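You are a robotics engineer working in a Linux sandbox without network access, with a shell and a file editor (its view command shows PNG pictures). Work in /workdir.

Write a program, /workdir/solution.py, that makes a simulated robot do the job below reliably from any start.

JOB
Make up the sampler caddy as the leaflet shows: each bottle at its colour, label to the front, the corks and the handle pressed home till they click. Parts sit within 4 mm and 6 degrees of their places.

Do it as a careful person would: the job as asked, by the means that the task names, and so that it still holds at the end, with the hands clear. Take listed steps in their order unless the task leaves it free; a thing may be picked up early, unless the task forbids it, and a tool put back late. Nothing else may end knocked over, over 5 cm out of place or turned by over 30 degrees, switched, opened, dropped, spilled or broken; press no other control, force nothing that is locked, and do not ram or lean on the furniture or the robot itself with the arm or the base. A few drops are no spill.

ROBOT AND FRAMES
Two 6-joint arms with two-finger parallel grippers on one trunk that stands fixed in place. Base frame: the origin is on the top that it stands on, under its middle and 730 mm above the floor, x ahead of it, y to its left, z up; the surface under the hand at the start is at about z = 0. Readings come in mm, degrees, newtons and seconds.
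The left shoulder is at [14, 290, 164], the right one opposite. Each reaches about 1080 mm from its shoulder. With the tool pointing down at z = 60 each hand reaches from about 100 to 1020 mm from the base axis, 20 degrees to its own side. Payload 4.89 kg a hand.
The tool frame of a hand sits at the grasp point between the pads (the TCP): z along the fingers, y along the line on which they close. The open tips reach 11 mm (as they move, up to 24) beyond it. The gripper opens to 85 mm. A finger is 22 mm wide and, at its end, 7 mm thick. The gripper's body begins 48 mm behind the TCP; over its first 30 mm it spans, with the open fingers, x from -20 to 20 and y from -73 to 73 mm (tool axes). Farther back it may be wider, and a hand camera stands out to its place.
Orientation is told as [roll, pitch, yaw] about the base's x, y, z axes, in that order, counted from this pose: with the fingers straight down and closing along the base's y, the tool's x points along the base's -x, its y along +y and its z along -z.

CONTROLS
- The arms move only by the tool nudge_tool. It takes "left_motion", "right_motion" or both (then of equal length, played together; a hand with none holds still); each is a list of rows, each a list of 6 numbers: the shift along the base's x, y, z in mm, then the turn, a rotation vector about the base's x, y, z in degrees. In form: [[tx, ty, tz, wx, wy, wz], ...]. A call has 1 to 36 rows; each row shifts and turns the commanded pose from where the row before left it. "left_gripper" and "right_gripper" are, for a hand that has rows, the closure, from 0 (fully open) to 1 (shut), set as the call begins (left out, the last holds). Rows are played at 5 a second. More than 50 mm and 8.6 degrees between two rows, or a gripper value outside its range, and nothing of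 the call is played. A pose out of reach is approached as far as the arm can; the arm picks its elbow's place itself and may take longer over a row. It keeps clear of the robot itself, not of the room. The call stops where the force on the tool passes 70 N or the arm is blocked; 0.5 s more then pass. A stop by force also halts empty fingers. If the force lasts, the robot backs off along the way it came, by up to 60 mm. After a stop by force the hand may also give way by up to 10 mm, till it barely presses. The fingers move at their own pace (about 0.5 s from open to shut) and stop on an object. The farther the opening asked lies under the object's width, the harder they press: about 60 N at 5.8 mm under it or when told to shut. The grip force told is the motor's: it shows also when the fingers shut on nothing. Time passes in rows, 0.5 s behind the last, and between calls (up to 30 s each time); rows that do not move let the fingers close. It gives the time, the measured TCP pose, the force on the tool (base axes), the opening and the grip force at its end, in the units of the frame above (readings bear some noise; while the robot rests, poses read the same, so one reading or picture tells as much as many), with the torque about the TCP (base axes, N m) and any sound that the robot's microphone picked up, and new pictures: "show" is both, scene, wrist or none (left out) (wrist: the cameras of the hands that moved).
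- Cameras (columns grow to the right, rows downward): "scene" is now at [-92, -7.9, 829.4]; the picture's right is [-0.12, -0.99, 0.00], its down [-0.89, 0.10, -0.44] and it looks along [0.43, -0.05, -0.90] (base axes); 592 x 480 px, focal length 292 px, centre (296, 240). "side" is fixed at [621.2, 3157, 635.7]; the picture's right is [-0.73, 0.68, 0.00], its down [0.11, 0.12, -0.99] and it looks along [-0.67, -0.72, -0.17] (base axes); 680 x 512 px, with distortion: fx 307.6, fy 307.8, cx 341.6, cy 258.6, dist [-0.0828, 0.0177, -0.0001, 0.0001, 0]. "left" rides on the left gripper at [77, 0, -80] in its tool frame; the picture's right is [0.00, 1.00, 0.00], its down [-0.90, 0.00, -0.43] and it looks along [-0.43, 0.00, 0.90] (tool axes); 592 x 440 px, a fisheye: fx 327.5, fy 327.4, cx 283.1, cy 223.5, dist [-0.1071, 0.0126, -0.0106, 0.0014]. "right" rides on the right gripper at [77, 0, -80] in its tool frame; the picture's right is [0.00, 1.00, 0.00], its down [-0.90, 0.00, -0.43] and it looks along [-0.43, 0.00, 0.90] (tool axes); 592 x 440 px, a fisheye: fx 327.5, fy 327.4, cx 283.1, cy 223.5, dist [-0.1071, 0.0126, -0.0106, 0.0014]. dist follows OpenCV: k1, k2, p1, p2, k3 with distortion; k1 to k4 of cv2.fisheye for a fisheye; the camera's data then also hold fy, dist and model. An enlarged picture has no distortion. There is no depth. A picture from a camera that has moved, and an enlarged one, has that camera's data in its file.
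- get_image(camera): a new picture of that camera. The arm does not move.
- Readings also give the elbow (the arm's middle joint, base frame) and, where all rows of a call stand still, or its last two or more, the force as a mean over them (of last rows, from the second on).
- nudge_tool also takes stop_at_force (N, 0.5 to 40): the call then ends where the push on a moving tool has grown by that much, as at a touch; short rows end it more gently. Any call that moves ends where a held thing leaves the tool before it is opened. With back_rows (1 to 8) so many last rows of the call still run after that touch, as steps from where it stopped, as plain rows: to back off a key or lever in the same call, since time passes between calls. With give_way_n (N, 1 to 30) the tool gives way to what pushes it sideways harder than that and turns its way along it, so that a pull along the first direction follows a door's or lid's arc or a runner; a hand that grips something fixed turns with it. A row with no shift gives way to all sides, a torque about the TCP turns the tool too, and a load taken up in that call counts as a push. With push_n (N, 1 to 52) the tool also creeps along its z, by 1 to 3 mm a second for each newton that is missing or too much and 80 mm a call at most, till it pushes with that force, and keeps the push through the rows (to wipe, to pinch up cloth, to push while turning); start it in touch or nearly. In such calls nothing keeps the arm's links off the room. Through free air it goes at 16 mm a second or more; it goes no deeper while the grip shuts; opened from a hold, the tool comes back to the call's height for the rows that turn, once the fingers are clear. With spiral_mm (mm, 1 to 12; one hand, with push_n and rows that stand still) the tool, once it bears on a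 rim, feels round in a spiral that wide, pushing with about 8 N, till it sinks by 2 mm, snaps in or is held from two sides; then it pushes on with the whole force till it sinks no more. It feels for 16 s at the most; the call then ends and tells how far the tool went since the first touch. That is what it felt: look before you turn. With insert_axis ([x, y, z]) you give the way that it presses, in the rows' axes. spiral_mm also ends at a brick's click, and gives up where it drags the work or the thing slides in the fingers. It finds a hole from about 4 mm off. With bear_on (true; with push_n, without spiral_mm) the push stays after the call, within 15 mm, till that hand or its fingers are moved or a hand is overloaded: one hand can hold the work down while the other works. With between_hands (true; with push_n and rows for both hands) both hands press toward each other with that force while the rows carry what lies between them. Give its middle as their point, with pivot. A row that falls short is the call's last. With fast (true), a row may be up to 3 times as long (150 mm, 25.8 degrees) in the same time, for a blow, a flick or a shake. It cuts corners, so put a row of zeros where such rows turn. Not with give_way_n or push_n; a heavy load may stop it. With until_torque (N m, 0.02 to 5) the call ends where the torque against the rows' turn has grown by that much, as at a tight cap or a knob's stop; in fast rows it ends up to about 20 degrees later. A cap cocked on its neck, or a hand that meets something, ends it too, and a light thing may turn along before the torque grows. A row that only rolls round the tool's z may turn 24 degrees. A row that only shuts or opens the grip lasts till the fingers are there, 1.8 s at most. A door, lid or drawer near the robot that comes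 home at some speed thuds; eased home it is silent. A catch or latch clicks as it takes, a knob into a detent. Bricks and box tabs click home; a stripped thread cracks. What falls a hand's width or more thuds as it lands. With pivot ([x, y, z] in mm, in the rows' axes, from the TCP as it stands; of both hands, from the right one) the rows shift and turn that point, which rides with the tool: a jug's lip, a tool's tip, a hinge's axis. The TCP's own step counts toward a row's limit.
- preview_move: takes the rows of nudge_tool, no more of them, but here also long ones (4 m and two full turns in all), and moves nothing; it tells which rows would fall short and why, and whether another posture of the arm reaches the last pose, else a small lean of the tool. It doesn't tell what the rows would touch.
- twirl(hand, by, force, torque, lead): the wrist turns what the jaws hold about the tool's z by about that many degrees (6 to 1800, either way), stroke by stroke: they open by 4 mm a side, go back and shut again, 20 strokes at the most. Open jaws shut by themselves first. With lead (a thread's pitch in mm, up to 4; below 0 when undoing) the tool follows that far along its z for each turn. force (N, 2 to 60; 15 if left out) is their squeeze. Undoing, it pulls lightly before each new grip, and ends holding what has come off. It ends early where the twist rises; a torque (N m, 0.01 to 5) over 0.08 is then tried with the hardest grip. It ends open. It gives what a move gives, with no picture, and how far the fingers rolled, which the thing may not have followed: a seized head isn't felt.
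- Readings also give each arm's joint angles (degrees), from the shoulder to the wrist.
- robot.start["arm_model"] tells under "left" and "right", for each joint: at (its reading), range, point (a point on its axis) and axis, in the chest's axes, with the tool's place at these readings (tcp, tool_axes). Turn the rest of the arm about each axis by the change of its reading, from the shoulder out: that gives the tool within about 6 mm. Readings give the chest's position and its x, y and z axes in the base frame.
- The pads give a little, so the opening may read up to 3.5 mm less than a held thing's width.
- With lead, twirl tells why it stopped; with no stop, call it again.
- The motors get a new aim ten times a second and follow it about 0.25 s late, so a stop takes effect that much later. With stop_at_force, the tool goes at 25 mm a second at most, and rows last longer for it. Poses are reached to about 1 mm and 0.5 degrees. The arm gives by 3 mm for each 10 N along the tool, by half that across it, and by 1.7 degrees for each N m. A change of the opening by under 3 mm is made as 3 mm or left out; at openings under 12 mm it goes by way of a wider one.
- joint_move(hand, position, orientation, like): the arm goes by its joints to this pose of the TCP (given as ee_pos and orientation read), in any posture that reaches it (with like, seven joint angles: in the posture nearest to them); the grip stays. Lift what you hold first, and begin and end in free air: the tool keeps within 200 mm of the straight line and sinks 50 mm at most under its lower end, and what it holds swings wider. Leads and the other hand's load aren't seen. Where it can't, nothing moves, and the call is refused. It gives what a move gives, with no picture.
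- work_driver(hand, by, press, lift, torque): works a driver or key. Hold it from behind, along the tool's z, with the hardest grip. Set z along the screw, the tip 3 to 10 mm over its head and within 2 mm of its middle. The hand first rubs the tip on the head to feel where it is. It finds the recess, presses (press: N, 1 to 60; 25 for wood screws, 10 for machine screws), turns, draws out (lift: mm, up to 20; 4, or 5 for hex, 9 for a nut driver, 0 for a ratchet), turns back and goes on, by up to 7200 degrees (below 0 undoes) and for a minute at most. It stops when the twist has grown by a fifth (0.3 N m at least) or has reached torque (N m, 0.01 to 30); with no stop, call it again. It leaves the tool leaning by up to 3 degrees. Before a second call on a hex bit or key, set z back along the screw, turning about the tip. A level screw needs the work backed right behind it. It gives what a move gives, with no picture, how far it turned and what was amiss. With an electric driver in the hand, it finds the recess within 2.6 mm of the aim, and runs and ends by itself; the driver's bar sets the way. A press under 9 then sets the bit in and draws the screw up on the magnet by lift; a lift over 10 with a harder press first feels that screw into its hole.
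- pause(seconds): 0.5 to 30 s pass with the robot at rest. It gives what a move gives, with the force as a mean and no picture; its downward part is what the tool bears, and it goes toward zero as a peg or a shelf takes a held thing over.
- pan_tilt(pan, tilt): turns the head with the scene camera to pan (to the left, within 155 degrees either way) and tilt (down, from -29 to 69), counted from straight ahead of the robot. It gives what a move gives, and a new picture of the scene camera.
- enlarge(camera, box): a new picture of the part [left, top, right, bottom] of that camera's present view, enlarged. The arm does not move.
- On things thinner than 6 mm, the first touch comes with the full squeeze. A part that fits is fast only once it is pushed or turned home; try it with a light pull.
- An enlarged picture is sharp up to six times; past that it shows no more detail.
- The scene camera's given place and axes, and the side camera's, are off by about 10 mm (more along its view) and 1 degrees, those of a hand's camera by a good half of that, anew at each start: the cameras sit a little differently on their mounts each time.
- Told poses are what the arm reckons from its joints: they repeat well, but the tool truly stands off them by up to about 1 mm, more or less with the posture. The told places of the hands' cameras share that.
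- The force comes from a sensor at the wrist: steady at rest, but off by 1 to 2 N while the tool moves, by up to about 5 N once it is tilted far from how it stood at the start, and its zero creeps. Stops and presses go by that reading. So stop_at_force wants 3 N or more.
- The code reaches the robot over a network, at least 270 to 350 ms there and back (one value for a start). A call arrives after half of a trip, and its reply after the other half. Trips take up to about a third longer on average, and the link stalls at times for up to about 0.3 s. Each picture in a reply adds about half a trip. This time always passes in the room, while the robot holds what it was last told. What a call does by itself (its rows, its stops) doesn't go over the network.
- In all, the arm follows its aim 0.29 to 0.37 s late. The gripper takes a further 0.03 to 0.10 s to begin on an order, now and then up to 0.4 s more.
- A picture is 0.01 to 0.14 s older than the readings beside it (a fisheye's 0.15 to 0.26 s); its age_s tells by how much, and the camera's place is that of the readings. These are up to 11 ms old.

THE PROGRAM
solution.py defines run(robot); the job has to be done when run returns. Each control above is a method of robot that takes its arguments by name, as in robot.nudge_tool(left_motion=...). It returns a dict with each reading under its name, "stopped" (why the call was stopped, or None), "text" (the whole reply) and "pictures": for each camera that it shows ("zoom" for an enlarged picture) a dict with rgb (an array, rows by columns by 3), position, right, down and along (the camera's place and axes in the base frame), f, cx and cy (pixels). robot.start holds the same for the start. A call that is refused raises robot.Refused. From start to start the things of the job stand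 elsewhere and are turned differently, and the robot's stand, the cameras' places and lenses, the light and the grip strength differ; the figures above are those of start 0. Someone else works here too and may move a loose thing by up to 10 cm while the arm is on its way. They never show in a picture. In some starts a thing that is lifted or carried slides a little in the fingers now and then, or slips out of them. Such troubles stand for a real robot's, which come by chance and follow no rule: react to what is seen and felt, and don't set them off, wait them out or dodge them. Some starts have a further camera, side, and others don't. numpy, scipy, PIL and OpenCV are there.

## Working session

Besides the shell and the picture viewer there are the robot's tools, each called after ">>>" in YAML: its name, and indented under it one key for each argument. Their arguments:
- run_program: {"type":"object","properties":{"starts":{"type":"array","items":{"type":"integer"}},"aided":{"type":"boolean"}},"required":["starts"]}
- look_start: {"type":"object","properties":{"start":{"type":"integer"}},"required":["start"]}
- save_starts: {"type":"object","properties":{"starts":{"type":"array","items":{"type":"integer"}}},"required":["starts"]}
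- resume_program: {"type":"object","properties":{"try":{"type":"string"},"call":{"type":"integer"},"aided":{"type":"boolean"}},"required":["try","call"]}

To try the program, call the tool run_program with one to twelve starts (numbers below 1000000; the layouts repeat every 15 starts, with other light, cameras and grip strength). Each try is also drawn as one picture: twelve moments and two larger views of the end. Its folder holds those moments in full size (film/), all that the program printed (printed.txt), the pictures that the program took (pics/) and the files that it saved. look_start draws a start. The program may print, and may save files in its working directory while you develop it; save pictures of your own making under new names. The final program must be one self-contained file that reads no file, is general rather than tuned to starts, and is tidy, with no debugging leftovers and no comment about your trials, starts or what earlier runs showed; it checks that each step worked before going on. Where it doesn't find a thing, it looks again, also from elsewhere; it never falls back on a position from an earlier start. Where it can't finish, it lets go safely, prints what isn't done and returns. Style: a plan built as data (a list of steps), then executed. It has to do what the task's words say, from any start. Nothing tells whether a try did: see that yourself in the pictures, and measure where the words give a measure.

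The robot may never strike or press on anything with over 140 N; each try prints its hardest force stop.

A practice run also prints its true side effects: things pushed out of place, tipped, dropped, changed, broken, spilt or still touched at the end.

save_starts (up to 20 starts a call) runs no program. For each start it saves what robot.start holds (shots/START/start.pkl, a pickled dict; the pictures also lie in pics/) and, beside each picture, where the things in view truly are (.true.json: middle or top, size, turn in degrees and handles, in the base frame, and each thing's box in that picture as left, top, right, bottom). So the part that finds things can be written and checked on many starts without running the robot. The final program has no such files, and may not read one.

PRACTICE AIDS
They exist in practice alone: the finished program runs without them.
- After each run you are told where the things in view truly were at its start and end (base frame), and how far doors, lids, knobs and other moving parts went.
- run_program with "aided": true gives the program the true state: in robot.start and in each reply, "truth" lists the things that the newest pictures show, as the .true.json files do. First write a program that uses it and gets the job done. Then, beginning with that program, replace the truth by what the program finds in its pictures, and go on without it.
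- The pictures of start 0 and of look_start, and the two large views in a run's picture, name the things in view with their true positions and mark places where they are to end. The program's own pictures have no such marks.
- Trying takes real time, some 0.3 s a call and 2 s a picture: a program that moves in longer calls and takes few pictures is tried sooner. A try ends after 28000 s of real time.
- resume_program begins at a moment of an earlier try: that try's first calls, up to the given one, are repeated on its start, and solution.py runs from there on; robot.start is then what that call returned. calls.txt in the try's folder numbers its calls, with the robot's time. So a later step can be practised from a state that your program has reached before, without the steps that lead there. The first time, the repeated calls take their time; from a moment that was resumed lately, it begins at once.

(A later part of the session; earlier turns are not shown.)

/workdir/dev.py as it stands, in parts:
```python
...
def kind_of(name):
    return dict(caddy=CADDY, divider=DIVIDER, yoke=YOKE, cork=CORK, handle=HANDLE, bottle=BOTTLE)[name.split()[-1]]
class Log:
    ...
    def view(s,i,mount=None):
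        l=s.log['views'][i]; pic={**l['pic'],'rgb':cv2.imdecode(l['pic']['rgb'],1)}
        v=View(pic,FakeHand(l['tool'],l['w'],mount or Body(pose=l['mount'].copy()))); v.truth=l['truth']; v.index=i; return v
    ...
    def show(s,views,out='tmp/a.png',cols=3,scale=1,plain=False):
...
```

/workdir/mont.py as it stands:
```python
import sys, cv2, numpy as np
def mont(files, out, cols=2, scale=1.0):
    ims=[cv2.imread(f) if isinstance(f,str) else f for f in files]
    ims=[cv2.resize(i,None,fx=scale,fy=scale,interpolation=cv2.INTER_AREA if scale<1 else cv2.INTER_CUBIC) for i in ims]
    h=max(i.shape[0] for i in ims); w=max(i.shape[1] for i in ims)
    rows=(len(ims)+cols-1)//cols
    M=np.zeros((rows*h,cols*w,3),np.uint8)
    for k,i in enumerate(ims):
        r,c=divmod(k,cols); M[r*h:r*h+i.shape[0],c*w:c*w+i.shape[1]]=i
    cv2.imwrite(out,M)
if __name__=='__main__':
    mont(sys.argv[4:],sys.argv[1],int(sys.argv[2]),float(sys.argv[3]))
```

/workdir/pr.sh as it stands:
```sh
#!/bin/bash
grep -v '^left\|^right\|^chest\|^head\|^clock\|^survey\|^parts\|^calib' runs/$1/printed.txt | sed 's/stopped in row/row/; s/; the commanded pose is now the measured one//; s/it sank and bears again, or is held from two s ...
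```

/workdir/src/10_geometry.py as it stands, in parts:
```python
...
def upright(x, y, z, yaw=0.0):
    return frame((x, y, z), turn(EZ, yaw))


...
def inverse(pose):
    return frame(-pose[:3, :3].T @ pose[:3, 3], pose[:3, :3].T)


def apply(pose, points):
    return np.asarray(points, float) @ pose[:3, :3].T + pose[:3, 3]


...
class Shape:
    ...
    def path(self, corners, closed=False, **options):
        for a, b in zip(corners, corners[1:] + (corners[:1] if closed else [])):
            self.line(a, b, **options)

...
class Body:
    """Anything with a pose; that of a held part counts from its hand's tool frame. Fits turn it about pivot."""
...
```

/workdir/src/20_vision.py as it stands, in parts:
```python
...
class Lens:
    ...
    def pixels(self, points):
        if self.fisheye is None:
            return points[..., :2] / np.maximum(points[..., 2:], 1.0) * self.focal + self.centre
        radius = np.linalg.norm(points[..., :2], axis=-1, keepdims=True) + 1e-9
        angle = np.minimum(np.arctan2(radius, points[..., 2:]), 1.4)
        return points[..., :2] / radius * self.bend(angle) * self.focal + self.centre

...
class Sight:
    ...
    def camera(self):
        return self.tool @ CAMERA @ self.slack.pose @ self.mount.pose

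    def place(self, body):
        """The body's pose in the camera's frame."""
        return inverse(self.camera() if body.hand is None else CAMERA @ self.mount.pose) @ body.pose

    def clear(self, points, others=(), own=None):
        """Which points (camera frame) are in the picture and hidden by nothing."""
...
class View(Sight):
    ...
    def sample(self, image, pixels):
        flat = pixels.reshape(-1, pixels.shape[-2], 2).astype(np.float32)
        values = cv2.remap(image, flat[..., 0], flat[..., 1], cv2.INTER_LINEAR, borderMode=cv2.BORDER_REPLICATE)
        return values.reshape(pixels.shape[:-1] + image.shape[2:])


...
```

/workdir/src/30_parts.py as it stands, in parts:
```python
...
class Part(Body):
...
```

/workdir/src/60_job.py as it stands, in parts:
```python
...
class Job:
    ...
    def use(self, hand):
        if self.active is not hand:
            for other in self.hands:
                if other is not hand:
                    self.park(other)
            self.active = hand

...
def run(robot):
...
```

```bash
cd /workdir && for s in 16 17 18 19 21 23 24 25 26 28 29; do echo "== $s"; ./pr.sh 012_start$s 230 | grep -E 'SLIDE|NEW PLACE|TRUTH UPDATE|PREVIEW|RETRY|gave up|choose.*right|holding' | cut -c1-230; done
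```

```text
== 16
 NEW PLACE caddy divider [344.0, 10.0, 37.0] -50.0 tilt 0
 [113] v16 held divider q=0.88 [374.12 -26.12 168.22] moved [-0.02 -0.23 4.59 -0.09 -0.11 -0.17] vs truth [-0.96 -0.18 0.22] yaw 0.1 tilt 0 SLIDE [ 1.15 0.08 -4.81]
 [121] v17 held divider q=1.00 [373.58 -25.6 58.66] moved [-0.04 0.04 0.07 -0.1 -0.11 -0.03] vs truth [-0.45 -0.81 -0.34] yaw 0.6 tilt 0 SLIDE [ 0.64 0.87 -4.31]
 NEW PLACE caddy divider [375.0, -26.0, 37.0] -51.0 tilt 0
 NEW PLACE caddy divider [405.0, -63.0, 37.0] -50.0 tilt 0
 NEW PLACE lemon sampler bottle [329.0, 27.0, 76.0] -50.0 tilt 0
RETRY: the left hand did not get through: row 10 (left hand): the held thing left the tool
holding 10.3 [365.75 389.8 162.8 ] row 10 (left hand): the held thing left the tool
 NEW PLACE melon sampler bottle [471.0, 362.0, 24.0] 170.0 tilt 94
TRUTH UPDATE melon bottle [365.55 389.8 202.5 ] -15.018811285358609 {'name': 'melon sampler bottle', 'centre': [471.0, 362.0, 24.0], 'size': [40.0, 40.0, 135.0], 'yaw': 170.0, 'tilt': 94, 'foot_top_z': [-1.0, 48.0]}
 NEW PLACE pistachio sampler bottle [390.0, -44.0, 76.0] -51.0 tilt 0
 NEW PLACE aniseed sampler bottle [420.0, -80.0, 76.0] -51.0 tilt 0
 NEW PLACE neck yoke [375.0, -27.0, 115.0] -51.0 tilt 0
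 NEW PLACE wood topped cork [329.0, 27.0, 143.0] -110.0 tilt 0
RETRY: the cork does not go in
holding 28.8 [360.12 -9.51 125.53] None
gave up: the cork does not go in
== 17
 PREVIEW left hand would fall short: row 24 (row 24: the arm would meet the other arm; short by 29.0 mm and 0.0 degrees; no clear posture reaches the last pose from here; it does with the tool turned by [-15.0, 2.0, 0.0] degrees a
 NEW PLACE caddy divider [295.0, -130.0, 37.0] -122.0 tilt 0
 PREVIEW left hand would fall short: row 21, 26 (row 21: the arm would meet the robot's body; short by 4.0 mm and 0.0 degrees; no clear posture reaches the last pose from here; it does with the tool turned by [-9.0, 12.0, 0.0] deg
 PREVIEW left hand would fall short: row 30 (row 30: the arm would meet the robot's body; short by 8.0 mm and 0.0 degrees; no clear posture reaches the last pose from here; it does with the tool turned by [-12.0, -9.0, 0.0] degree
 PREVIEW left hand would fall short: row 20, 21, 22, 23, 24, 25, 26, 27, 28, 29, 30 (row 20: the arm would meet the other arm; short by 4.0 mm and 1.0 degrees; no clear posture reaches the last pose from here; it does with the too
 PREVIEW left hand would fall short: row 15, 16, 17, 18, 19, 20, 21, 22, 23, 24, 25, 26 (row 15: the arm would meet the other arm; short by 19.0 mm and 2.0 degrees; no clear posture reaches the last pose from here; it does with th
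 PREVIEW left hand would fall short: row 18, 19, 20, 21, 22, 23, 24, 25, 26, 27, 28, 29, 30 (row 18: the arm would meet the other arm; short by 13.0 mm and 5.0 degrees; no clear posture reaches the last pose from here; it does wit
 PREVIEW left hand would fall short: row 17, 18, 19, 20, 21, 22, 23, 24, 25, 26, 27, 28, 29, 30 (row 17: the arm would meet the other arm; short by 20.0 mm and 8.0 degrees; no clear posture reaches the last pose from here)
choose divider 8.95 right (90, 35, 180) True
 NEW PLACE caddy divider [320.0, -90.0, 37.0] 58.0 tilt 0
 NEW PLACE caddy divider [346.0, -49.0, 37.0] -122.0 tilt 0
 NEW PLACE lemon sampler bottle [283.0, -149.0, 76.0] 58.0 tilt 0
 NEW PLACE melon sampler bottle [309.0, -110.0, 76.0] 59.0 tilt 0
 NEW PLACE pistachio sampler bottle [334.0, -70.0, 76.0] 58.0 tilt 0
 NEW PLACE aniseed sampler bottle [358.0, -30.0, 76.0] 59.0 tilt 0
 NEW PLACE neck yoke [321.0, -90.0, 115.0] -121.0 tilt 0
 NEW PLACE wood topped cork [284.0, -149.0, 143.0] -121.0 tilt 0
 NEW PLACE wood topped cork [309.0, -110.0, 143.0] -152.0 tilt 0
 NEW PLACE wood topped cork [334.0, -70.0, 143.0] -92.0 tilt 0
 NEW PLACE wood topped cork [358.0, -30.0, 143.0] -122.0 tilt 0
 NEW PLACE caddy handle [321.0, -89.0, 152.0] -122.0 tilt 0
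== 18
 NEW PLACE caddy divider [364.0, 16.0, 37.0] -95.0 tilt 0
 [120] v17 held divider q=0.98 [358.9 -30.88 166.11] moved [ 0.17 0.19 6.2 -0.14 0.07 -0.67] vs truth [-1.03 0.05 0.11] yaw 0.1 tilt 1 SLIDE [ 0.85 0.23 -6.3 ]
 [127] v18 held divider q=1.00 [359.33 -31.19 58.87] moved [ 0.04 0.27 0.14 -0.02 -0.09 -0.55] vs truth [-0.73 0.84 -0.13] yaw 0.6 tilt 0 SLIDE [ 0.62 -0.31 -6.2 ]
 [133] v19 held divider q=1.00 [359.75 -30.65 42.89] moved [-0.03 -0.12 0.08 -0.22 -0.05 0.36] vs truth [-1.35 0.22 -0.11] yaw 0.9 tilt 0 SLIDE [ 1.32 0.32 -6.3 ]
 NEW PLACE caddy divider [359.0, -32.0, 37.0] -95.0 tilt 0
 NEW PLACE caddy divider [356.0, -80.0, 37.0] -95.0 tilt 0
 NEW PLACE lemon sampler bottle [368.0, 37.0, 76.0] -98.0 tilt 0
RETRY: the melon bottle does not go in
holding 20.8 [364.04 -8.99 47.02] row 2 (left hand): the force on the tool changed by as much as was asked; the commanded pose now lies on the row's line, as far along as the tool got
gave up: the melon bottle does not go in
== 19
 NEW PLACE caddy divider [367.0, 9.0, 37.0] -136.0 tilt 1
 NEW PLACE caddy divider [333.0, -23.0, 37.0] -137.0 tilt 0
 NEW PLACE caddy divider [298.0, -56.0, 37.0] -137.0 tilt 0
 NEW PLACE lemon sampler bottle [384.0, 24.0, 76.0] -137.0 tilt 0
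 NEW PLACE melon sampler bottle [350.0, -7.0, 76.0] -136.0 tilt 0
 NEW PLACE pistachio sampler bottle [315.0, -40.0, 76.0] -137.0 tilt 0
 NEW PLACE aniseed sampler bottle [282.0, -72.0, 76.0] -136.0 tilt 0
 NEW PLACE neck yoke [332.0, -23.0, 115.0] -137.0 tilt 0
 NEW PLACE wood topped cork [384.0, 24.0, 143.0] -135.0 tilt 0
 NEW PLACE wood topped cork [350.0, -7.0, 143.0] 164.0 tilt 0
 NEW PLACE wood topped cork [315.0, -40.0, 143.0] -105.0 tilt 0
 NEW PLACE wood topped cork [282.0, -72.0, 143.0] -166.0 tilt 0
 NEW PLACE caddy handle [332.0, -23.0, 152.0] -137.0 tilt 0
== 21
 NEW PLACE caddy divider [321.0, -92.0, 37.0] -45.0 tilt 0
 NEW PLACE caddy divider [288.0, -58.0, 37.0] -45.0 tilt 0
 NEW PLACE caddy divider [254.0, -23.0, 37.0] -45.0 tilt 0
 NEW PLACE lemon sampler bottle [335.0, -108.0, 76.0] 135.0 tilt 0
 PREVIEW right hand would fall short: row 30 (row 30: the arm would meet the other arm; short by 54.0 mm and 0.0 degrees; no clear posture reaches the last pose from here; it does with the tool turned by [24.0, 18.0, 0.0] degrees 
choose melon bottle 7.98 right (110, 0, 0) False
 PREVIEW right hand would fall short: row 30 (row 30: the arm would meet the other arm; short by 29.0 mm and 0.0 degrees; no clear posture reaches the last pose from here; it does with the tool turned by [12.0, 9.0, -4.0] degrees 
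choose melon bottle 9.2 right (110, -15, 0) False
 PREVIEW right hand would fall short: row 29 (row 29: the arm would meet the other arm; short by 55.0 mm and 0.0 degrees; no clear posture reaches the last pose from here; it does with the tool turned by [-13.0, 7.0, 0.0] degrees 
choose melon bottle 9.8 right (45, 0, 0) False
choose melon bottle 10.55 right (45, -15, 0) True
 [267] v32 held melon bottle q=0.58 [304.79 -74.36 169.28] moved [ 1.23 -0.24 3.06 -0.11 0.14 0.68] vs truth [-0.14 -0.02 -1.22] yaw -0.8 tilt 2 SLIDE [ 0.67 -0.01 -2.05]
 [274] v33 held melon bottle q=0.61 [302.51 -74.1 82.28] moved [ 3.66 0.52 -2.98 0.19 -2.64 -0.59] vs truth [ 0.68 -0.13 0.71] yaw 0.2 tilt 2 SLIDE [ 1.37 -0.07 -1.95]
 NEW PLACE melon sampler bottle [302.0, -74.0, 76.0] 135.0 tilt 0
 NEW PLACE pistachio sampler bottle [270.0, -41.0, 76.0] 135.0 tilt 0
 NEW PLACE aniseed sampler bottle [238.0, -8.0, 76.0] 134.0 tilt 0
 [410] v44 held yoke q=0.94 [298.79 9.12 168.52] moved [-0.02 -0.32 3.45 -0.04 -1.41 0.15] vs truth [-0.25 0.18 0.41] yaw 0.3 tilt 2 SLIDE [ 0.11 -0.51 -3.89]
 [417] v45 held yoke q=0.80 [286.97 -57.48 157.02] moved [ 0.09 -0.01 0.02 0.04 -0.28 -0. ] vs truth [-0.03 -0.44 -0.08] yaw 0.3 tilt 1 SLIDE [-0.2 0.18 -3.43]
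 NEW PLACE neck yoke [287.0, -57.0, 115.0] -46.0 tilt 0
 NEW PLACE wood topped cork [336.0, -108.0, 143.0] -74.0 tilt 0
 NEW PLACE wood topped cork [270.0, -41.0, 143.0] -75.0 tilt 0
 NEW PLACE wood topped cork [302.0, -74.0, 143.0] -11.0 tilt 0
 NEW PLACE wood topped cork [238.0, -9.0, 143.0] -48.0 tilt 0
 [653] v66 held handle q=0.63 [282.75 -61.74 132.7 ] moved [-0.14 -0.1 -0.16 3.62 -0.14 0.13] vs truth [ 0.18 -0.43 -0.16] yaw -0.4 tilt 4 SLIDE [-2.6 -1.8 0.55]
 NEW PLACE caddy handle [287.0, -57.0, 152.0] -45.0 tilt 0
== 23
 NEW PLACE caddy divider [332.0, -104.0, 37.0] -13.0 tilt 0
 [130] v18 held divider q=0.99 [285.73 -93.78 8.65] moved [ 0.18 0.14 6.18 0.14 0.07 -0.47] vs truth [ 0.59 -0.87 0.65] yaw 0.3 tilt 0 SLIDE [-0.64 0.72 -6.91]
 NEW PLACE caddy divider [286.0, -94.0, 37.0] -12.0 tilt 0
 NEW PLACE caddy divider [238.0, -82.0, 37.0] -13.0 tilt 0
 NEW PLACE lemon sampler bottle [353.0, -109.0, 76.0] 169.0 tilt 0
 NEW PLACE melon sampler bottle [307.0, -97.0, 76.0] 168.0 tilt 0
 NEW PLACE pistachio sampler bottle [261.0, -89.0, 76.0] 167.0 tilt 0
RETRY: the left hand did not get through: None
holding 20.4 [183.86 -69.41 172.18] None
gave up: the left hand did not get through: None
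== 24
 NEW PLACE caddy divider [373.0, -27.0, 37.0] 1.0 tilt 0
 NEW PLACE caddy divider [326.0, -30.0, 37.0] 0.0 tilt 0
 NEW PLACE caddy divider [277.0, -30.0, 37.0] 0.0 tilt 0
 NEW PLACE lemon sampler bottle [394.0, -29.0, 76.0] -180.0 tilt 0
 NEW PLACE melon sampler bottle [347.0, -29.0, 76.0] -180.0 tilt 0
 NEW PLACE pistachio sampler bottle [300.0, -30.0, 76.0] 180.0 tilt 0
 [343] v38 held aniseed bottle q=0.88 [252.73 -31.71 174.66] moved [-0.95 0.01 -2.7 0.02 -0.14 0.21] vs truth [-0.23 0.33 2.16] yaw 0.2 tilt 0 SLIDE [ 0.17 -2.1 0.19]
 [351] v39 held aniseed bottle q=0.94 [253.81 -30.86 79.84] moved [-0.01 -0.11 0.12 -0.09 -0.03 -0.03] vs truth [-0.26 0.22 2.34] yaw 0.2 tilt 0 SLIDE [ 0.17 -2. -0.11]
 NEW PLACE aniseed sampler bottle [254.0, -30.0, 76.0] -180.0 tilt 0
 NEW PLACE neck yoke [324.0, -30.0, 115.0] 0.0 tilt 0
 NEW PLACE wood topped cork [394.0, -29.0, 143.0] -59.0 tilt 0
 NEW PLACE wood topped cork [347.0, -29.0, 143.0] 1.0 tilt 0
 NEW PLACE wood topped cork [300.0, -30.0, 143.0] -89.0 tilt 0
 NEW PLACE wood topped cork [254.0, -30.0, 143.0] -30.0 tilt 0
 NEW PLACE caddy handle [324.0, -30.0, 152.0] 0.0 tilt 0
== 25
 NEW PLACE caddy divider [417.0, -62.0, 37.0] 14.0 tilt 0
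 NEW PLACE caddy divider [370.0, -73.0, 37.0] 13.0 tilt 0
 NEW PLACE caddy divider [323.0, -87.0, 37.0] 13.0 tilt 0
 NEW PLACE lemon sampler bottle [437.0, -60.0, 76.0] -167.0 tilt 0
 NEW PLACE melon sampler bottle [392.0, -70.0, 76.0] -167.0 tilt 0
 NEW PLACE pistachio sampler bottle [345.0, -82.0, 76.0] -167.0 tilt 0
 NEW PLACE aniseed sampler bottle [300.0, -93.0, 76.0] -167.0 tilt 0
 NEW PLACE neck yoke [369.0, -76.0, 115.0] 14.0 tilt 0
 NEW PLACE wood topped cork [437.0, -61.0, 143.0] -108.0 tilt 0
 NEW PLACE wood topped cork [393.0, -70.0, 143.0] -45.0 tilt 0
 NEW PLACE wood topped cork [346.0, -82.0, 143.0] -106.0 tilt 0
 NEW PLACE wood topped cork [300.0, -93.0, 143.0] -76.0 tilt 0
 NEW PLACE caddy handle [369.0, -76.0, 152.0] -167.0 tilt 0
== 26
 NEW PLACE caddy divider [349.0, 32.0, 37.0] -85.0 tilt 0
 NEW PLACE caddy divider [354.0, -17.0, 37.0] -85.0 tilt 0
 NEW PLACE caddy divider [359.0, -65.0, 37.0] -85.0 tilt 0
 NEW PLACE lemon sampler bottle [350.0, 52.0, 76.0] -85.0 tilt 0
 NEW PLACE melon sampler bottle [353.0, 6.0, 76.0] -85.0 tilt 0
 NEW PLACE pistachio sampler bottle [357.0, -40.0, 76.0] -85.0 tilt 0
 NEW PLACE aniseed sampler bottle [361.0, -88.0, 76.0] -85.0 tilt 0
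 NEW PLACE neck yoke [354.0, -18.0, 115.0] -85.0 tilt 0
 NEW PLACE wood topped cork [350.0, 52.0, 143.0] -115.0 tilt 0
 NEW PLACE wood topped cork [353.0, 6.0, 143.0] -128.0 tilt 0
 NEW PLACE wood topped cork [357.0, -40.0, 143.0] -85.0 tilt 0
 NEW PLACE wood topped cork [361.0, -88.0, 143.0] -115.0 tilt 0
 [598] v62 held handle q=0.59 [298.91 -62.36 173.37] moved [ 0.4 -0.02 -0.01 3.72 0.17 0.12] vs truth [-0.17 -0.08 -0.47] yaw -0.1 tilt 3 SLIDE [-2.69 0.36 0.54]
 [606] v64 held handle q=0.54 [355.17 -18. 131.3 ] moved [ 0.03 0.01 -0.06 -0.07 -0.05 0.01] vs truth [ 0.14 -0.12 -0.45] yaw -0.2 tilt 0 SLIDE [-2.94 0.41 0.43]
 NEW PLACE caddy handle [355.0, -18.0, 152.0] -85.0 tilt 0
== 28
 NEW PLACE caddy divider [387.0, -47.0, 37.0] 17.0 tilt 0
 NEW PLACE caddy divider [342.0, -62.0, 37.0] -163.0 tilt 0
 NEW PLACE caddy divider [296.0, -76.0, 37.0] 17.0 tilt 1
 NEW PLACE lemon sampler bottle [407.0, -42.0, 76.0] -163.0 tilt 0
 NEW PLACE melon sampler bottle [363.0, -55.0, 76.0] -163.0 tilt 0
 NEW PLACE pistachio sampler bottle [318.0, -70.0, 76.0] -163.0 tilt 0
 NEW PLACE aniseed sampler bottle [273.0, -83.0, 76.0] -163.0 tilt 0
 NEW PLACE neck yoke [341.0, -62.0, 115.0] -163.0 tilt 0
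 NEW PLACE wood topped cork [407.0, -42.0, 143.0] 167.0 tilt 0
 NEW PLACE wood topped cork [363.0, -55.0, 143.0] 137.0 tilt 0
 NEW PLACE wood topped cork [318.0, -70.0, 143.0] -133.0 tilt 0
 NEW PLACE wood topped cork [273.0, -83.0, 143.0] 167.0 tilt 0
 NEW PLACE caddy handle [341.0, -62.0, 152.0] -163.0 tilt 0
== 29
 NEW PLACE caddy divider [380.0, -76.0, 37.0] 15.0 tilt 1
 NEW PLACE caddy divider [335.0, -88.0, 37.0] -164.0 tilt 0
 NEW PLACE caddy divider [288.0, -101.0, 37.0] 16.0 tilt 0
 NEW PLACE lemon sampler bottle [401.0, -70.0, 76.0] -165.0 tilt 0
RETRY: the left hand did not get through: row 8 (left hand): the held thing left the tool
holding 0.0 [350.26 339.92 98.1 ] row 8 (left hand): the held thing left the tool
TRUTH UPDATE melon bottle [350.33 339.97 138.51] -101.8400043672679 {'name': 'melon sampler bottle', 'centre': [350.0, 339.0, 76.0], 'size': [40.0, 40.0, 135.0], 'yaw': -101.0, 'tilt': 0, 'foot_top_z': [8.0, 143.0]}
 NEW PLACE melon sampler bottle [356.0, -82.0, 76.0] -164.0 tilt 0
 NEW PLACE pistachio sampler bottle [312.0, -96.0, 76.0] -164.0 tilt 0
 NEW PLACE aniseed sampler bottle [266.0, -107.0, 76.0] -164.0 tilt 0
 NEW PLACE neck yoke [334.0, -89.0, 115.0] -165.0 tilt 0
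 NEW PLACE wood topped cork [402.0, -70.0, 143.0] -122.0 tilt 0
 NEW PLACE wood topped cork [356.0, -82.0, 143.0] 121.0 tilt 0
 NEW PLACE wood topped cork [312.0, -96.0, 143.0] -120.0 tilt 0
 NEW PLACE wood topped cork [266.0, -107.0, 143.0] 165.0 tilt 0
 [597] v63 held handle q=0.52 [280.74 -41.39 173.25] moved [-0.01 -0.13 -0.12 2.85 0.24 0.15] vs truth [-0. -0.12 0.43] yaw -0.2 tilt 3 SLIDE [-0.46 2.34 -0.26]
 [605] v65 held handle q=0.54 [334.07 -88.65 132.2 ] moved [-0.06 0.01 -0.07 0.17 0.07 0.06] vs truth [ 0.14 0.06 -0.55] yaw -0.4 tilt 0 SLIDE [-0.63 2.28 0.69]
 NEW PLACE caddy handle [334.0, -89.0, 152.0] -164.0 tilt 0
```

```bash
cd /workdir && ./pr.sh 012_start16 200 | grep -n -A28 'choose melon' | head -70; ls runs/012_start16
```

```text
58:choose melon bottle 0.81 left (90, 0, 0) True
59- [215] v27 rest melon bottle q=0.93 [365.56 390.39 8. ] vs truth [-0.42 -0.62 -0.5 ] yaw -0.0 tilt 0
60- grasp error [-0.3 0.29 1.08 -0.12 0.3 0.02] 20.9 62.2
61- [224] left at [365.4 390.3 297.6] off [ -6.28 -399.81 9.2 0.42 0.03 -35.37] f [-0.4 -0.3 -0.5] w 10.3 row 10 (left hand): the held thing left the tool {'heard': 'thud'}
62-RETRY: the left hand did not get through: row 10 (left hand): the held thing left the tool
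63-holding 10.3 [365.75 389.8 162.8 ] row 10 (left hand): the held thing left the tool
64- NEW PLACE melon sampler bottle [471.0, 362.0, 24.0] 170.0 tilt 94
65-TRUTH UPDATE melon bottle [365.55 389.8 202.5 ] -15.018811285358609 {'name': 'melon sampler bottle', 'centre': [471.0, 362.0, 24.0], 'size': [40.0, 40.0, 135.0], 'yaw': 170.0, 'tilt': 94, 'foot_top_z'
66-choose pistachio bottle 0.3 left (90, 0, 0) True
67- [240] v30 rest pistachio bottle q=0.97 [339.32 169.77 8.01] vs truth [ 0.31 -0.24 -0.49] yaw 0.2 tilt 0
68- grasp error [ 0.08 0.25 0.27 -0.11 -0.21 -0.26] 20.9 62.3
69- fits 88 85 84 50 39 32 32 30 29 25 22 18 21 19 22 40 33
70- [251] v31 held pistachio bottle q=0.88 [389.15 -45.67 172.84] moved [ 0.13 -0.29 -0.14 -0.22 0.17 -0.11] vs truth [-0.69 0.43 0.34] yaw 0.4 tilt 0
71- [251] v31 rest caddy q=0.93 [374.3 -26.11 -0.03] vs truth [-0.7 0.82 -0.03] yaw -0.4 tilt 0
72- fits 89 89 81 28 31 33 32 31 25 27 26 22 37 39 41 32 31
73- [258] v32 held pistachio bottle q=0.90 [389.67 -45.06 80.43] moved [ 0.07 -0.01 -0.09 -0.01 -0.05 -0.01] vs truth [-0.2 0.01 -0.07] yaw 0.4 tilt 0
74- [258] v32 rest caddy q=0.95 [374.67 -26.75 -0.04] vs truth [-0.34 0.16 -0.04] yaw -0.5 tilt 0
75- entry offset [-0.31 0.14 63.4 0.19 -0.14 -0.16]
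76- depth 0.33289863294268685 [-0.3 -0.6 -1.9]
77- NEW PLACE pistachio sampler bottle [390.0, -44.0, 76.0] -51.0 tilt 0
78- [272] v33 rest caddy q=0.90 [374.31 -27.13 -0.03] vs truth [-0.68 -0.21 -0.03] yaw -0.4 tilt 0
79- [272] v33 placed pistachio bottle q=0.63 [389.27 -44.92 10.24] moved [-0.32 0.2 2.29 0.29 0.2 0.38] vs truth [-0.83 -1.42 1.74] yaw 0.9 tilt 0
80-choose aniseed bottle 0.86 left (90, 15, 0) True
81- [278] v34 rest aniseed bottle q=0.92 [348.82 312.19 8.01] vs truth [-0.18 0.19 -0.49] yaw 1.8 tilt 0
82- grasp error [ 0.56 -0.44 0.39 -0.11 -0.3 0.02] 20.9 63.1
83- fits 66 58 54 54 33 45 36 35 36 31 32 28 20 15 25 29 36
84- [290] v35 held aniseed bottle q=0.67 [419.2 -81.87 172.08] moved [ 0.29 -0.07 0.02 -0.22 0.11 1.35] vs truth [ 0.19 -0.65 -0.43] yaw 0.4 tilt 0
85- [290] v35 rest caddy q=0.96 [374.02 -26.29 0. ] vs truth [-0.97 0.63 0. ] yaw -0.4 tilt 0
86- fits 90 69 65 48 46 42 35 37 33 31 27 26 26 28 31 33 41
calls.txt
film
film.png
log.pkl
pics
printed.txt
solution.py
```

```bash
cd /workdir && ./pr.sh 012_start29 200 | grep -n -A10 'choose melon' | head -30; cat runs/012_start16/calls.txt | sed -n 85,100p | cut -c1-260; python3 -c "
from dev import *
L=Log('012_start16'); L.show([27,28,29],'tmp/a.png',3,1,True)"
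```

```text
58:choose melon bottle 0.51 left (90, 15, 0) True
59- [223] v27 rest melon bottle q=0.96 [350.15 339.85 8.01] vs truth [ 0.15 -0.15 -0.49] yaw -0.8 tilt 0
60- grasp error [0.27 0.32 0.1 0.26 0.31 0.17] 20.7 60.8
61- [231] left at [353.7 338.6 233.9] off [ 3.49 -424.34 73.89 -0.04 0.35 -62.7 ] f [ 0.3 0.5 -0.4] w 0.0 row 8 (left hand): the held thing left the tool {}
62-RETRY: the left hand did not get through: row 8 (left hand): the held thing left the tool
63-holding 0.0 [350.26 339.92 98.1 ] row 8 (left hand): the held thing left the tool
64-TRUTH UPDATE melon bottle [350.33 339.97 138.51] -101.8400043672679 {'name': 'melon sampler bottle', 'centre': [350.0, 339.0, 76.0], 'size': [40.0, 40.0, 135.0], 'yaw': -101.0, 'tilt': 0, 'foot_top_z'
65:choose melon bottle 0.49 left (90, 15, 0) True
66- [242] v30 rest melon bottle q=0.96 [350.68 339.54 8.01] vs truth [ 0.69 0.54 -0.49] yaw -0.5 tilt 0
67- grasp error [ 0.48 -0.32 -0.15 0.21 -0.1 -0.06] 20.7 60.4
68- fits 63 49 45 54 30 26 29 33 25 30 31 34 38 33 30 36 45
69- [255] v31 held melon bottle q=0.63 [356.61 -82.1 172.67] moved [ 0.15 -0.01 -0.12 -0.03 0.03 -0.32] vs truth [ 0.36 -0.21 0.17] yaw -0.4 tilt 0
70- [255] v31 rest caddy q=0.88 [333.93 -88.25 0. ] vs truth [-0.05 -0.28 0. ] yaw -0.5 tilt 0
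71- fits 91 68 58 53 36 28 26 28 26 30 31 31 30 37 44 39 43
72- [262] v32 held melon bottle q=0.92 [357.15 -81.93 79.99] moved [-0.02 0.05 -0.23 0.23 0.04 0.26] vs truth [ 0.25 -0.01 0.49] yaw -0.6 tilt 0
73- [262] v32 rest caddy q=0.93 [333.94 -88.36 -0. ] vs truth [-0.03 -0.4 -0. ] yaw -0.4 tilt 0
74- entry offset [-0.73 -0.2 62.89 0.03 0.06 0.37]
75- depth 0.4878354959672322 [-0.6 0.3 -2.2]
85 205.4 s nudge_tool
86 206.8 s nudge_tool
87 209.3 s nudge_tool
88 209.6 s enlarge
89 210.3 s preview_move
90 215.3 s nudge_tool
91 215.6 s enlarge
92 219.6 s nudge_tool
93 221.8 s nudge_tool
94 224.5 s nudge_tool
95 224.8 s get_image
96 227.4 s nudge_tool
97 229.7 s pause
98 233.0 s nudge_tool
99 233.3 s get_image
100 234.0 s preview_move
```

View /workdir/tmp/a.png

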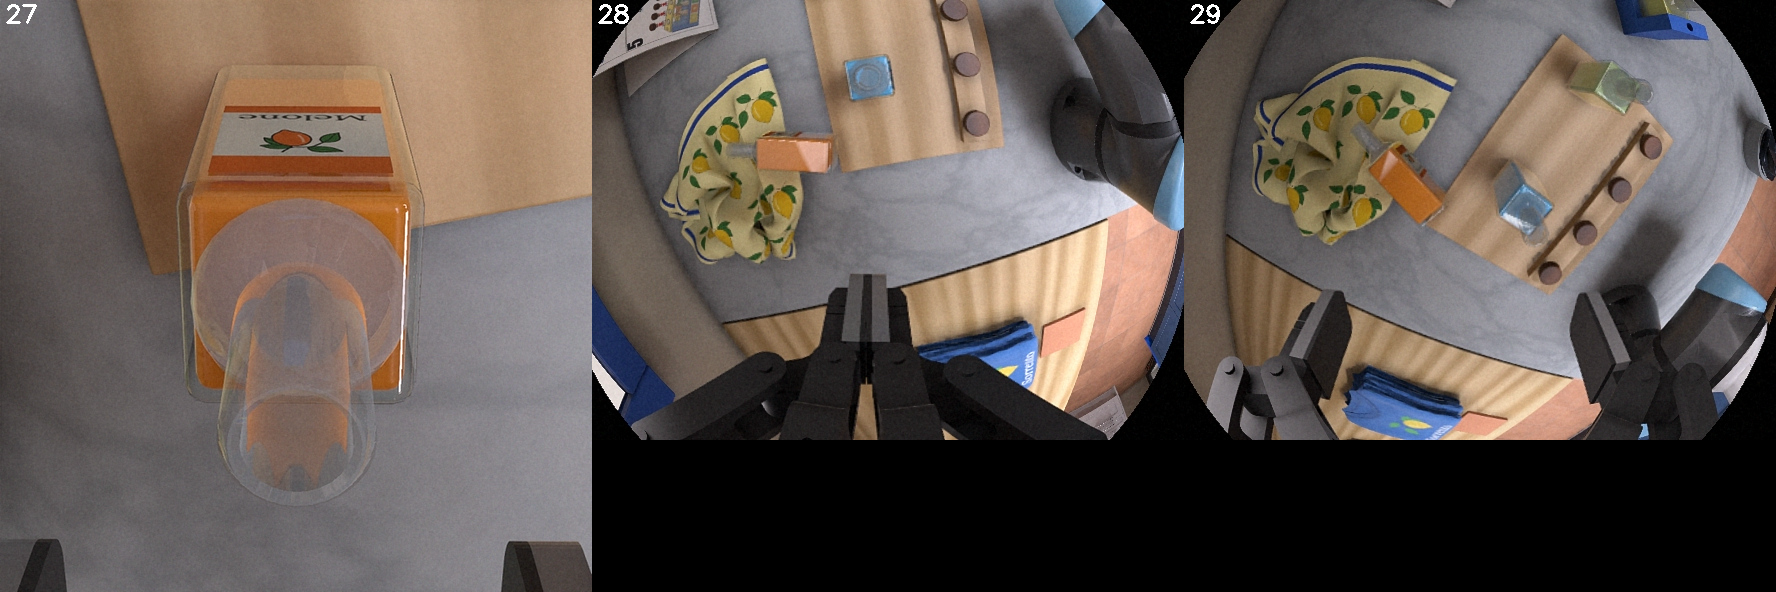

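```bash
cd /workdir && cat mont.py; python3 -c "
from dev import *
L=Log('012_start17'); L.show(range(9),'tmp/a.png',3,1,True)"; grep survey runs/012_start17/printed.txt
```

```text
import sys, cv2, numpy as np
def mont(files, out, cols=2, scale=1.0):
    ims=[cv2.imread(f) if isinstance(f,str) else f for f in files]
    ims=[cv2.resize(i,None,fx=scale,fy=scale,interpolation=cv2.INTER_AREA if scale<1 else cv2.INTER_CUBIC) for i in ims]
    h=max(i.shape[0] for i in ims); w=max(i.shape[1] for i in ims)
    rows=(len(ims)+cols-1)//cols
    M=np.zeros((rows*h,cols*w,3),np.uint8)
    for k,i in enumerate(ims):
        r,c=divmod(k,cols); M[r*h:r*h+i.shape[0],c*w:c*w+i.shape[1]]=i
    cv2.imwrite(out,M)
if __name__=='__main__':
    mont(sys.argv[4:],sys.argv[1],int(sys.argv[2]),float(sys.argv[3]))
survey [331.51 130.   330.84] 0.0 [-20.52 469.27 330.84  28.4  -10.09  17.96]
survey [211.71 192.47 293.38] 1.1247155289954558 [-29.96 243.94 293.38  -0.26   2.99  84.95]
survey [350.41 206.09 275.8 ] 0.03191029999476455 [-15.78 348.11 275.8    2.48   1.69 145.82]
survey [277.99 -41.07 331.92] 0.0 [-47.21 523.82 331.92   8.91  -4.55  26.86]
survey [ 320.   -175.05  281.15] 0.0 [-54.49 635.39 281.15   0.     0.   -35.51]
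survey [ 245.21 -286.82  263.1 ] 0.0 [-64.75 718.29 263.1    0.     0.    34.75]
survey [ 375.51 -263.85  263.1 ] 0.0 [-54.98 741.11 263.1    0.     0.   -75.02]
```

View /workdir/tmp/a.png

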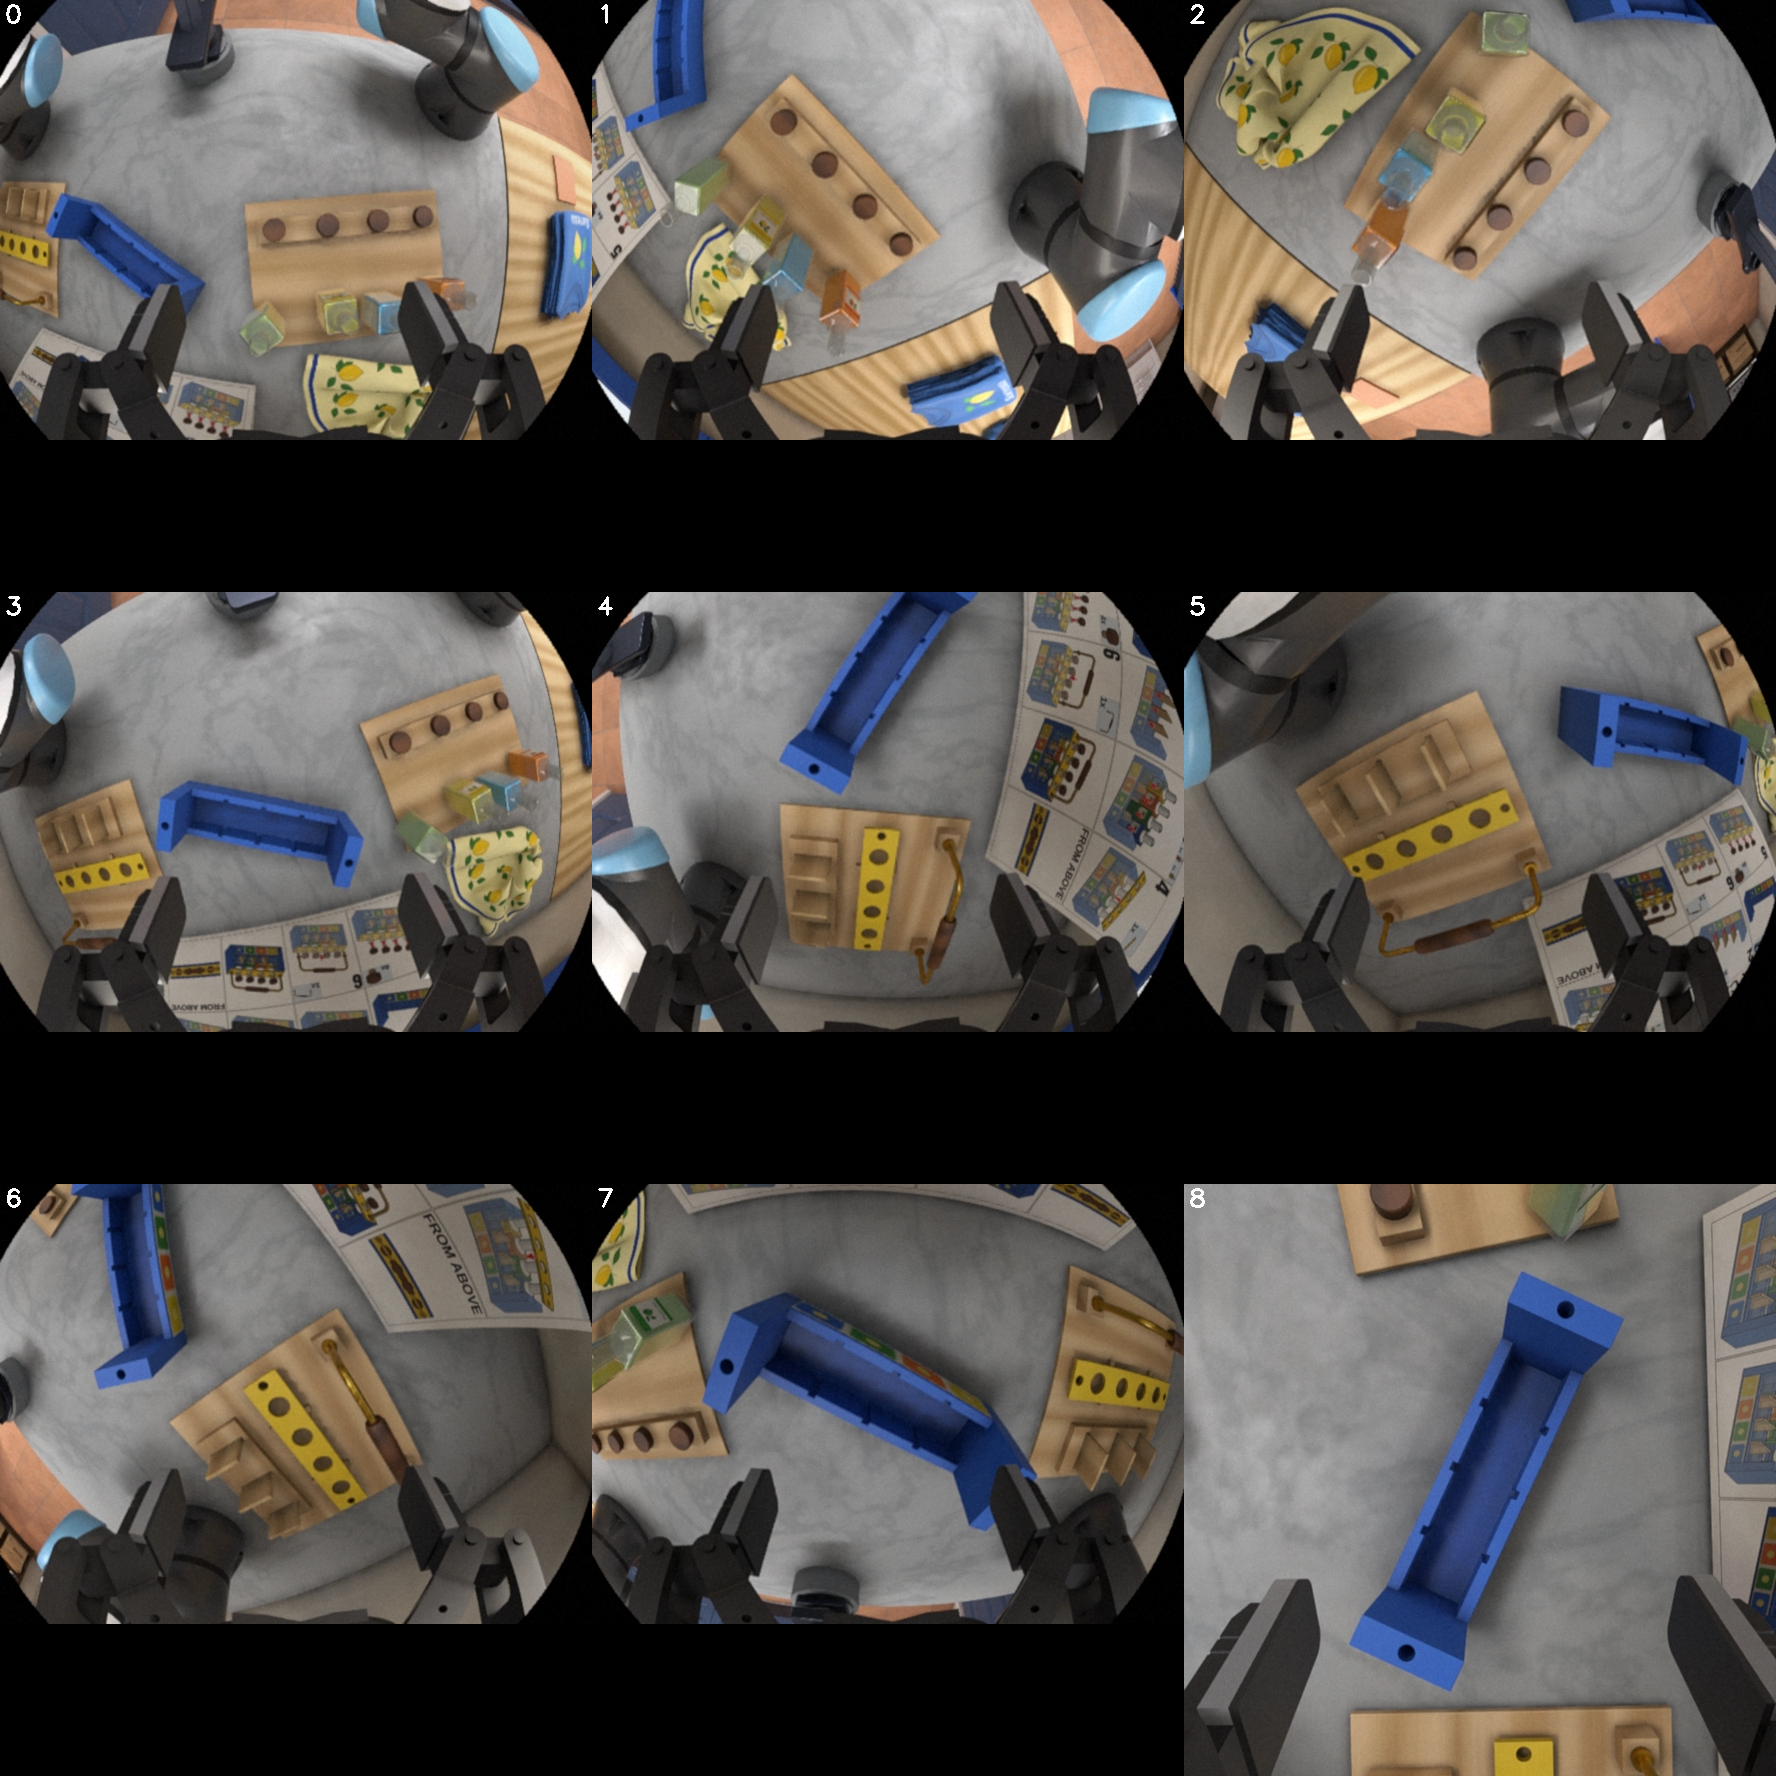

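```bash
cd /workdir && ls runs | tail -25 | tr '\n' ' '; cat > sv.py <<'EOF'
from dev import *
NAMES = {'sampler caddy': 'caddy', 'caddy divider': 'divider', 'neck yoke': 'yoke', 'wood topped cork': 'cork', 'caddy handle': 'handle',
         'lemon sampler bottle': 'lemon bottle', 'melon sampler bottle': 'melon bottle', 'pistachio sampler bottle': 'pistachio bottle', 'aniseed sampler bottle': 'aniseed bottle'}
RUNS=sorted(os.path.basename(os.path.dirname(f)) for f in glob.glob('/workdir/runs/01[12]_*/log.pkl'))
def true_parts(views):
    parts=[]
    for v in views:
        for t in v.truth:
            n=NAMES[t['name']]; k=kind_of(n); p=upright(t['centre'][0],t['centre'][1],k.rest,t['yaw'])
            if not any(q.name==n and np.linalg.norm(q.pose[:3,3]-p[:3,3])<20 for q in parts): parts.append(Part(k,n,p))
    return parts
def survey(run,calibrated=True):
    L=Log(run); n=7 if run[:3]>='012' else 6
    m=[v['mount'] for v in L.log['views'] if v['hand']=='left'][-1]
    mount=Body(pose=m.copy() if calibrated else np.eye(4))
    views=[L.view(i,mount) for i in range(n)]
    return L,views,true_parts(views)
EOF
cat > c1.py <<'EOF'
from sv import *
import colorsys
probes=dict(caddy=[(x,y,z) for x in(-70,-25,25,70) for y in (0,) for z in (20,)]+[(100,15,112),(-100,-15,112)],divider=[(0,y,z) for y in(-15,0,15) for z in (40,52)],
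 yoke=[(x,y,5.8) for x in(-90,-47,0,47,90) for y in(-14,14)],cork=[(x,y,27) for x in(-6,6) for y in(-6,6)],handle=[(x,0,94.5) for x in(-30,-10,10,30)],bottle=[(x,y,z) for x in(-12,12) for y in(-12,12) for z in (84,)])
data={}
for r in RUNS:
    L,views,parts=survey(r)
    g=np.array([(x,y,0) for x in range(80,520,10) for y in range(-450,450,10)],float); S=[]
    for v in views:
        p=apply(inverse(v.camera()),g); ok=v.clear(p); S.append(v.sample(v.rgb,v.lens.pixels(p[ok])[None])[0])
    per=[np.median(s,0).mean() for s in S]
    S=np.log(np.vstack(S).astype(float)+4); w=np.median(S,0)
    for _ in range(8):
        d=S-w; d=d-d.mean(1,keepdims=True); k=np.linalg.norm(d,axis=1)<0.12; w=np.median(S[k],0)
    print(r,np.exp(w).round(),np.round(per),len(parts))
    for q in parts:
        for v in views:
            p=apply(v.place(q),probes[q.kind.name]); ok=v.clear(p,parts,q)
            if ok.any(): data.setdefault(q.name,[]).append(np.log(v.sample(v.rgb,v.lens.pixels(p[ok])[None])[0].astype(float)+4)-w)
    data.setdefault('all',[]).append(S[::20]-w)
import matplotlib; matplotlib.use('Agg'); import matplotlib.pyplot as P
f,a=P.subplots(1,2,figsize=(18,8))
for n in ['all']+[k for k in data if k!='all']:
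    d=np.vstack(data[n]); u=d[:,0]-d[:,1]; t=(d[:,0]+d[:,1])/2-d[:,2]
    a[0].scatter(u,t,s=3,label=n,c='k' if n=='all' else None,alpha=.15 if n=='all' else .7); a[1].scatter(u,d.max(1),s=3,c='k' if n=='all' else None,alpha=.15 if n=='all' else .7)
a[0].legend(markerscale=5); a[0].grid(); a[1].grid(); P.tight_layout(); P.savefig('tmp/a.png',dpi=90)
EOF
python3 c1.py
```

```text
003_start0 004_start0 005_start0 006_start0 007_start0 008_start0 009_start0 010_start0 011_start1 011_start12 011_start2 011_start5 011_start6 011_start7 012_start16 012_start17 012_start18 012_start19 012_start21 012_start23 012_start24 012_start25 012_start26 012_start28 012_start29 011_start1 [155. 159. 163.] [155. 160. 141. 151. 128. 154.] 14
011_start12 [177. 183. 189.] [184. 171. 168. 179. 166. 164.] 14
011_start2 [140. 131. 121.] [127. 129. 123. 109. 110. 115.] 14
011_start5 [165. 163. 167.] [152. 160. 152. 149. 144. 141.] 14
011_start6 [150. 150. 147.] [140. 140. 136. 133. 134. 142.] 14
011_start7 [149. 152. 155.] [143. 138. 146. 137. 115. 135.] 14
012_start16 [132. 132. 138.] [122. 118. 132. 113. 126. 105. 121.] 14
012_start17 [137. 136. 134.] [127. 136. 138. 127. 115. 102. 121.] 14
012_start18 [169. 163. 162.] [156. 151. 169. 157. 151. 136. 154.] 14
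012_start19 [134. 144. 151.] [139. 130. 134. 139. 136. 118. 129.] 14
012_start21 [134. 146. 151.] [138. 130. 129. 137. 136. 133. 130.] 14
012_start23 [166. 165. 164.] [149. 153. 169. 147. 151. 134. 140.] 14
012_start24 [147. 150. 153.] [140. 145. 134. 146. 135. 114. 138.] 14
012_start25 [166. 157. 150.] [150. 147. 146. 148. 146. 143. 166.] 14
012_start26 [151. 153. 156.] [148. 148. 148. 146. 154. 116. 136.] 14
012_start28 [131. 135. 136.] [129. 122. 130. 126. 109. 124. 114.] 14
012_start29 [170. 172. 173.] [171. 168. 177. 160. 153. 157. 138.] 14Traceback (most recent call last):
  File "/workdir/c1.py", line 21, in <module>
    import matplotlib; matplotlib.use('Agg'); import matplotlib.pyplot as P
    ^^^^^^^^^^^^^^^^^
ModuleNotFoundError: No module named 'matplotlib'
```

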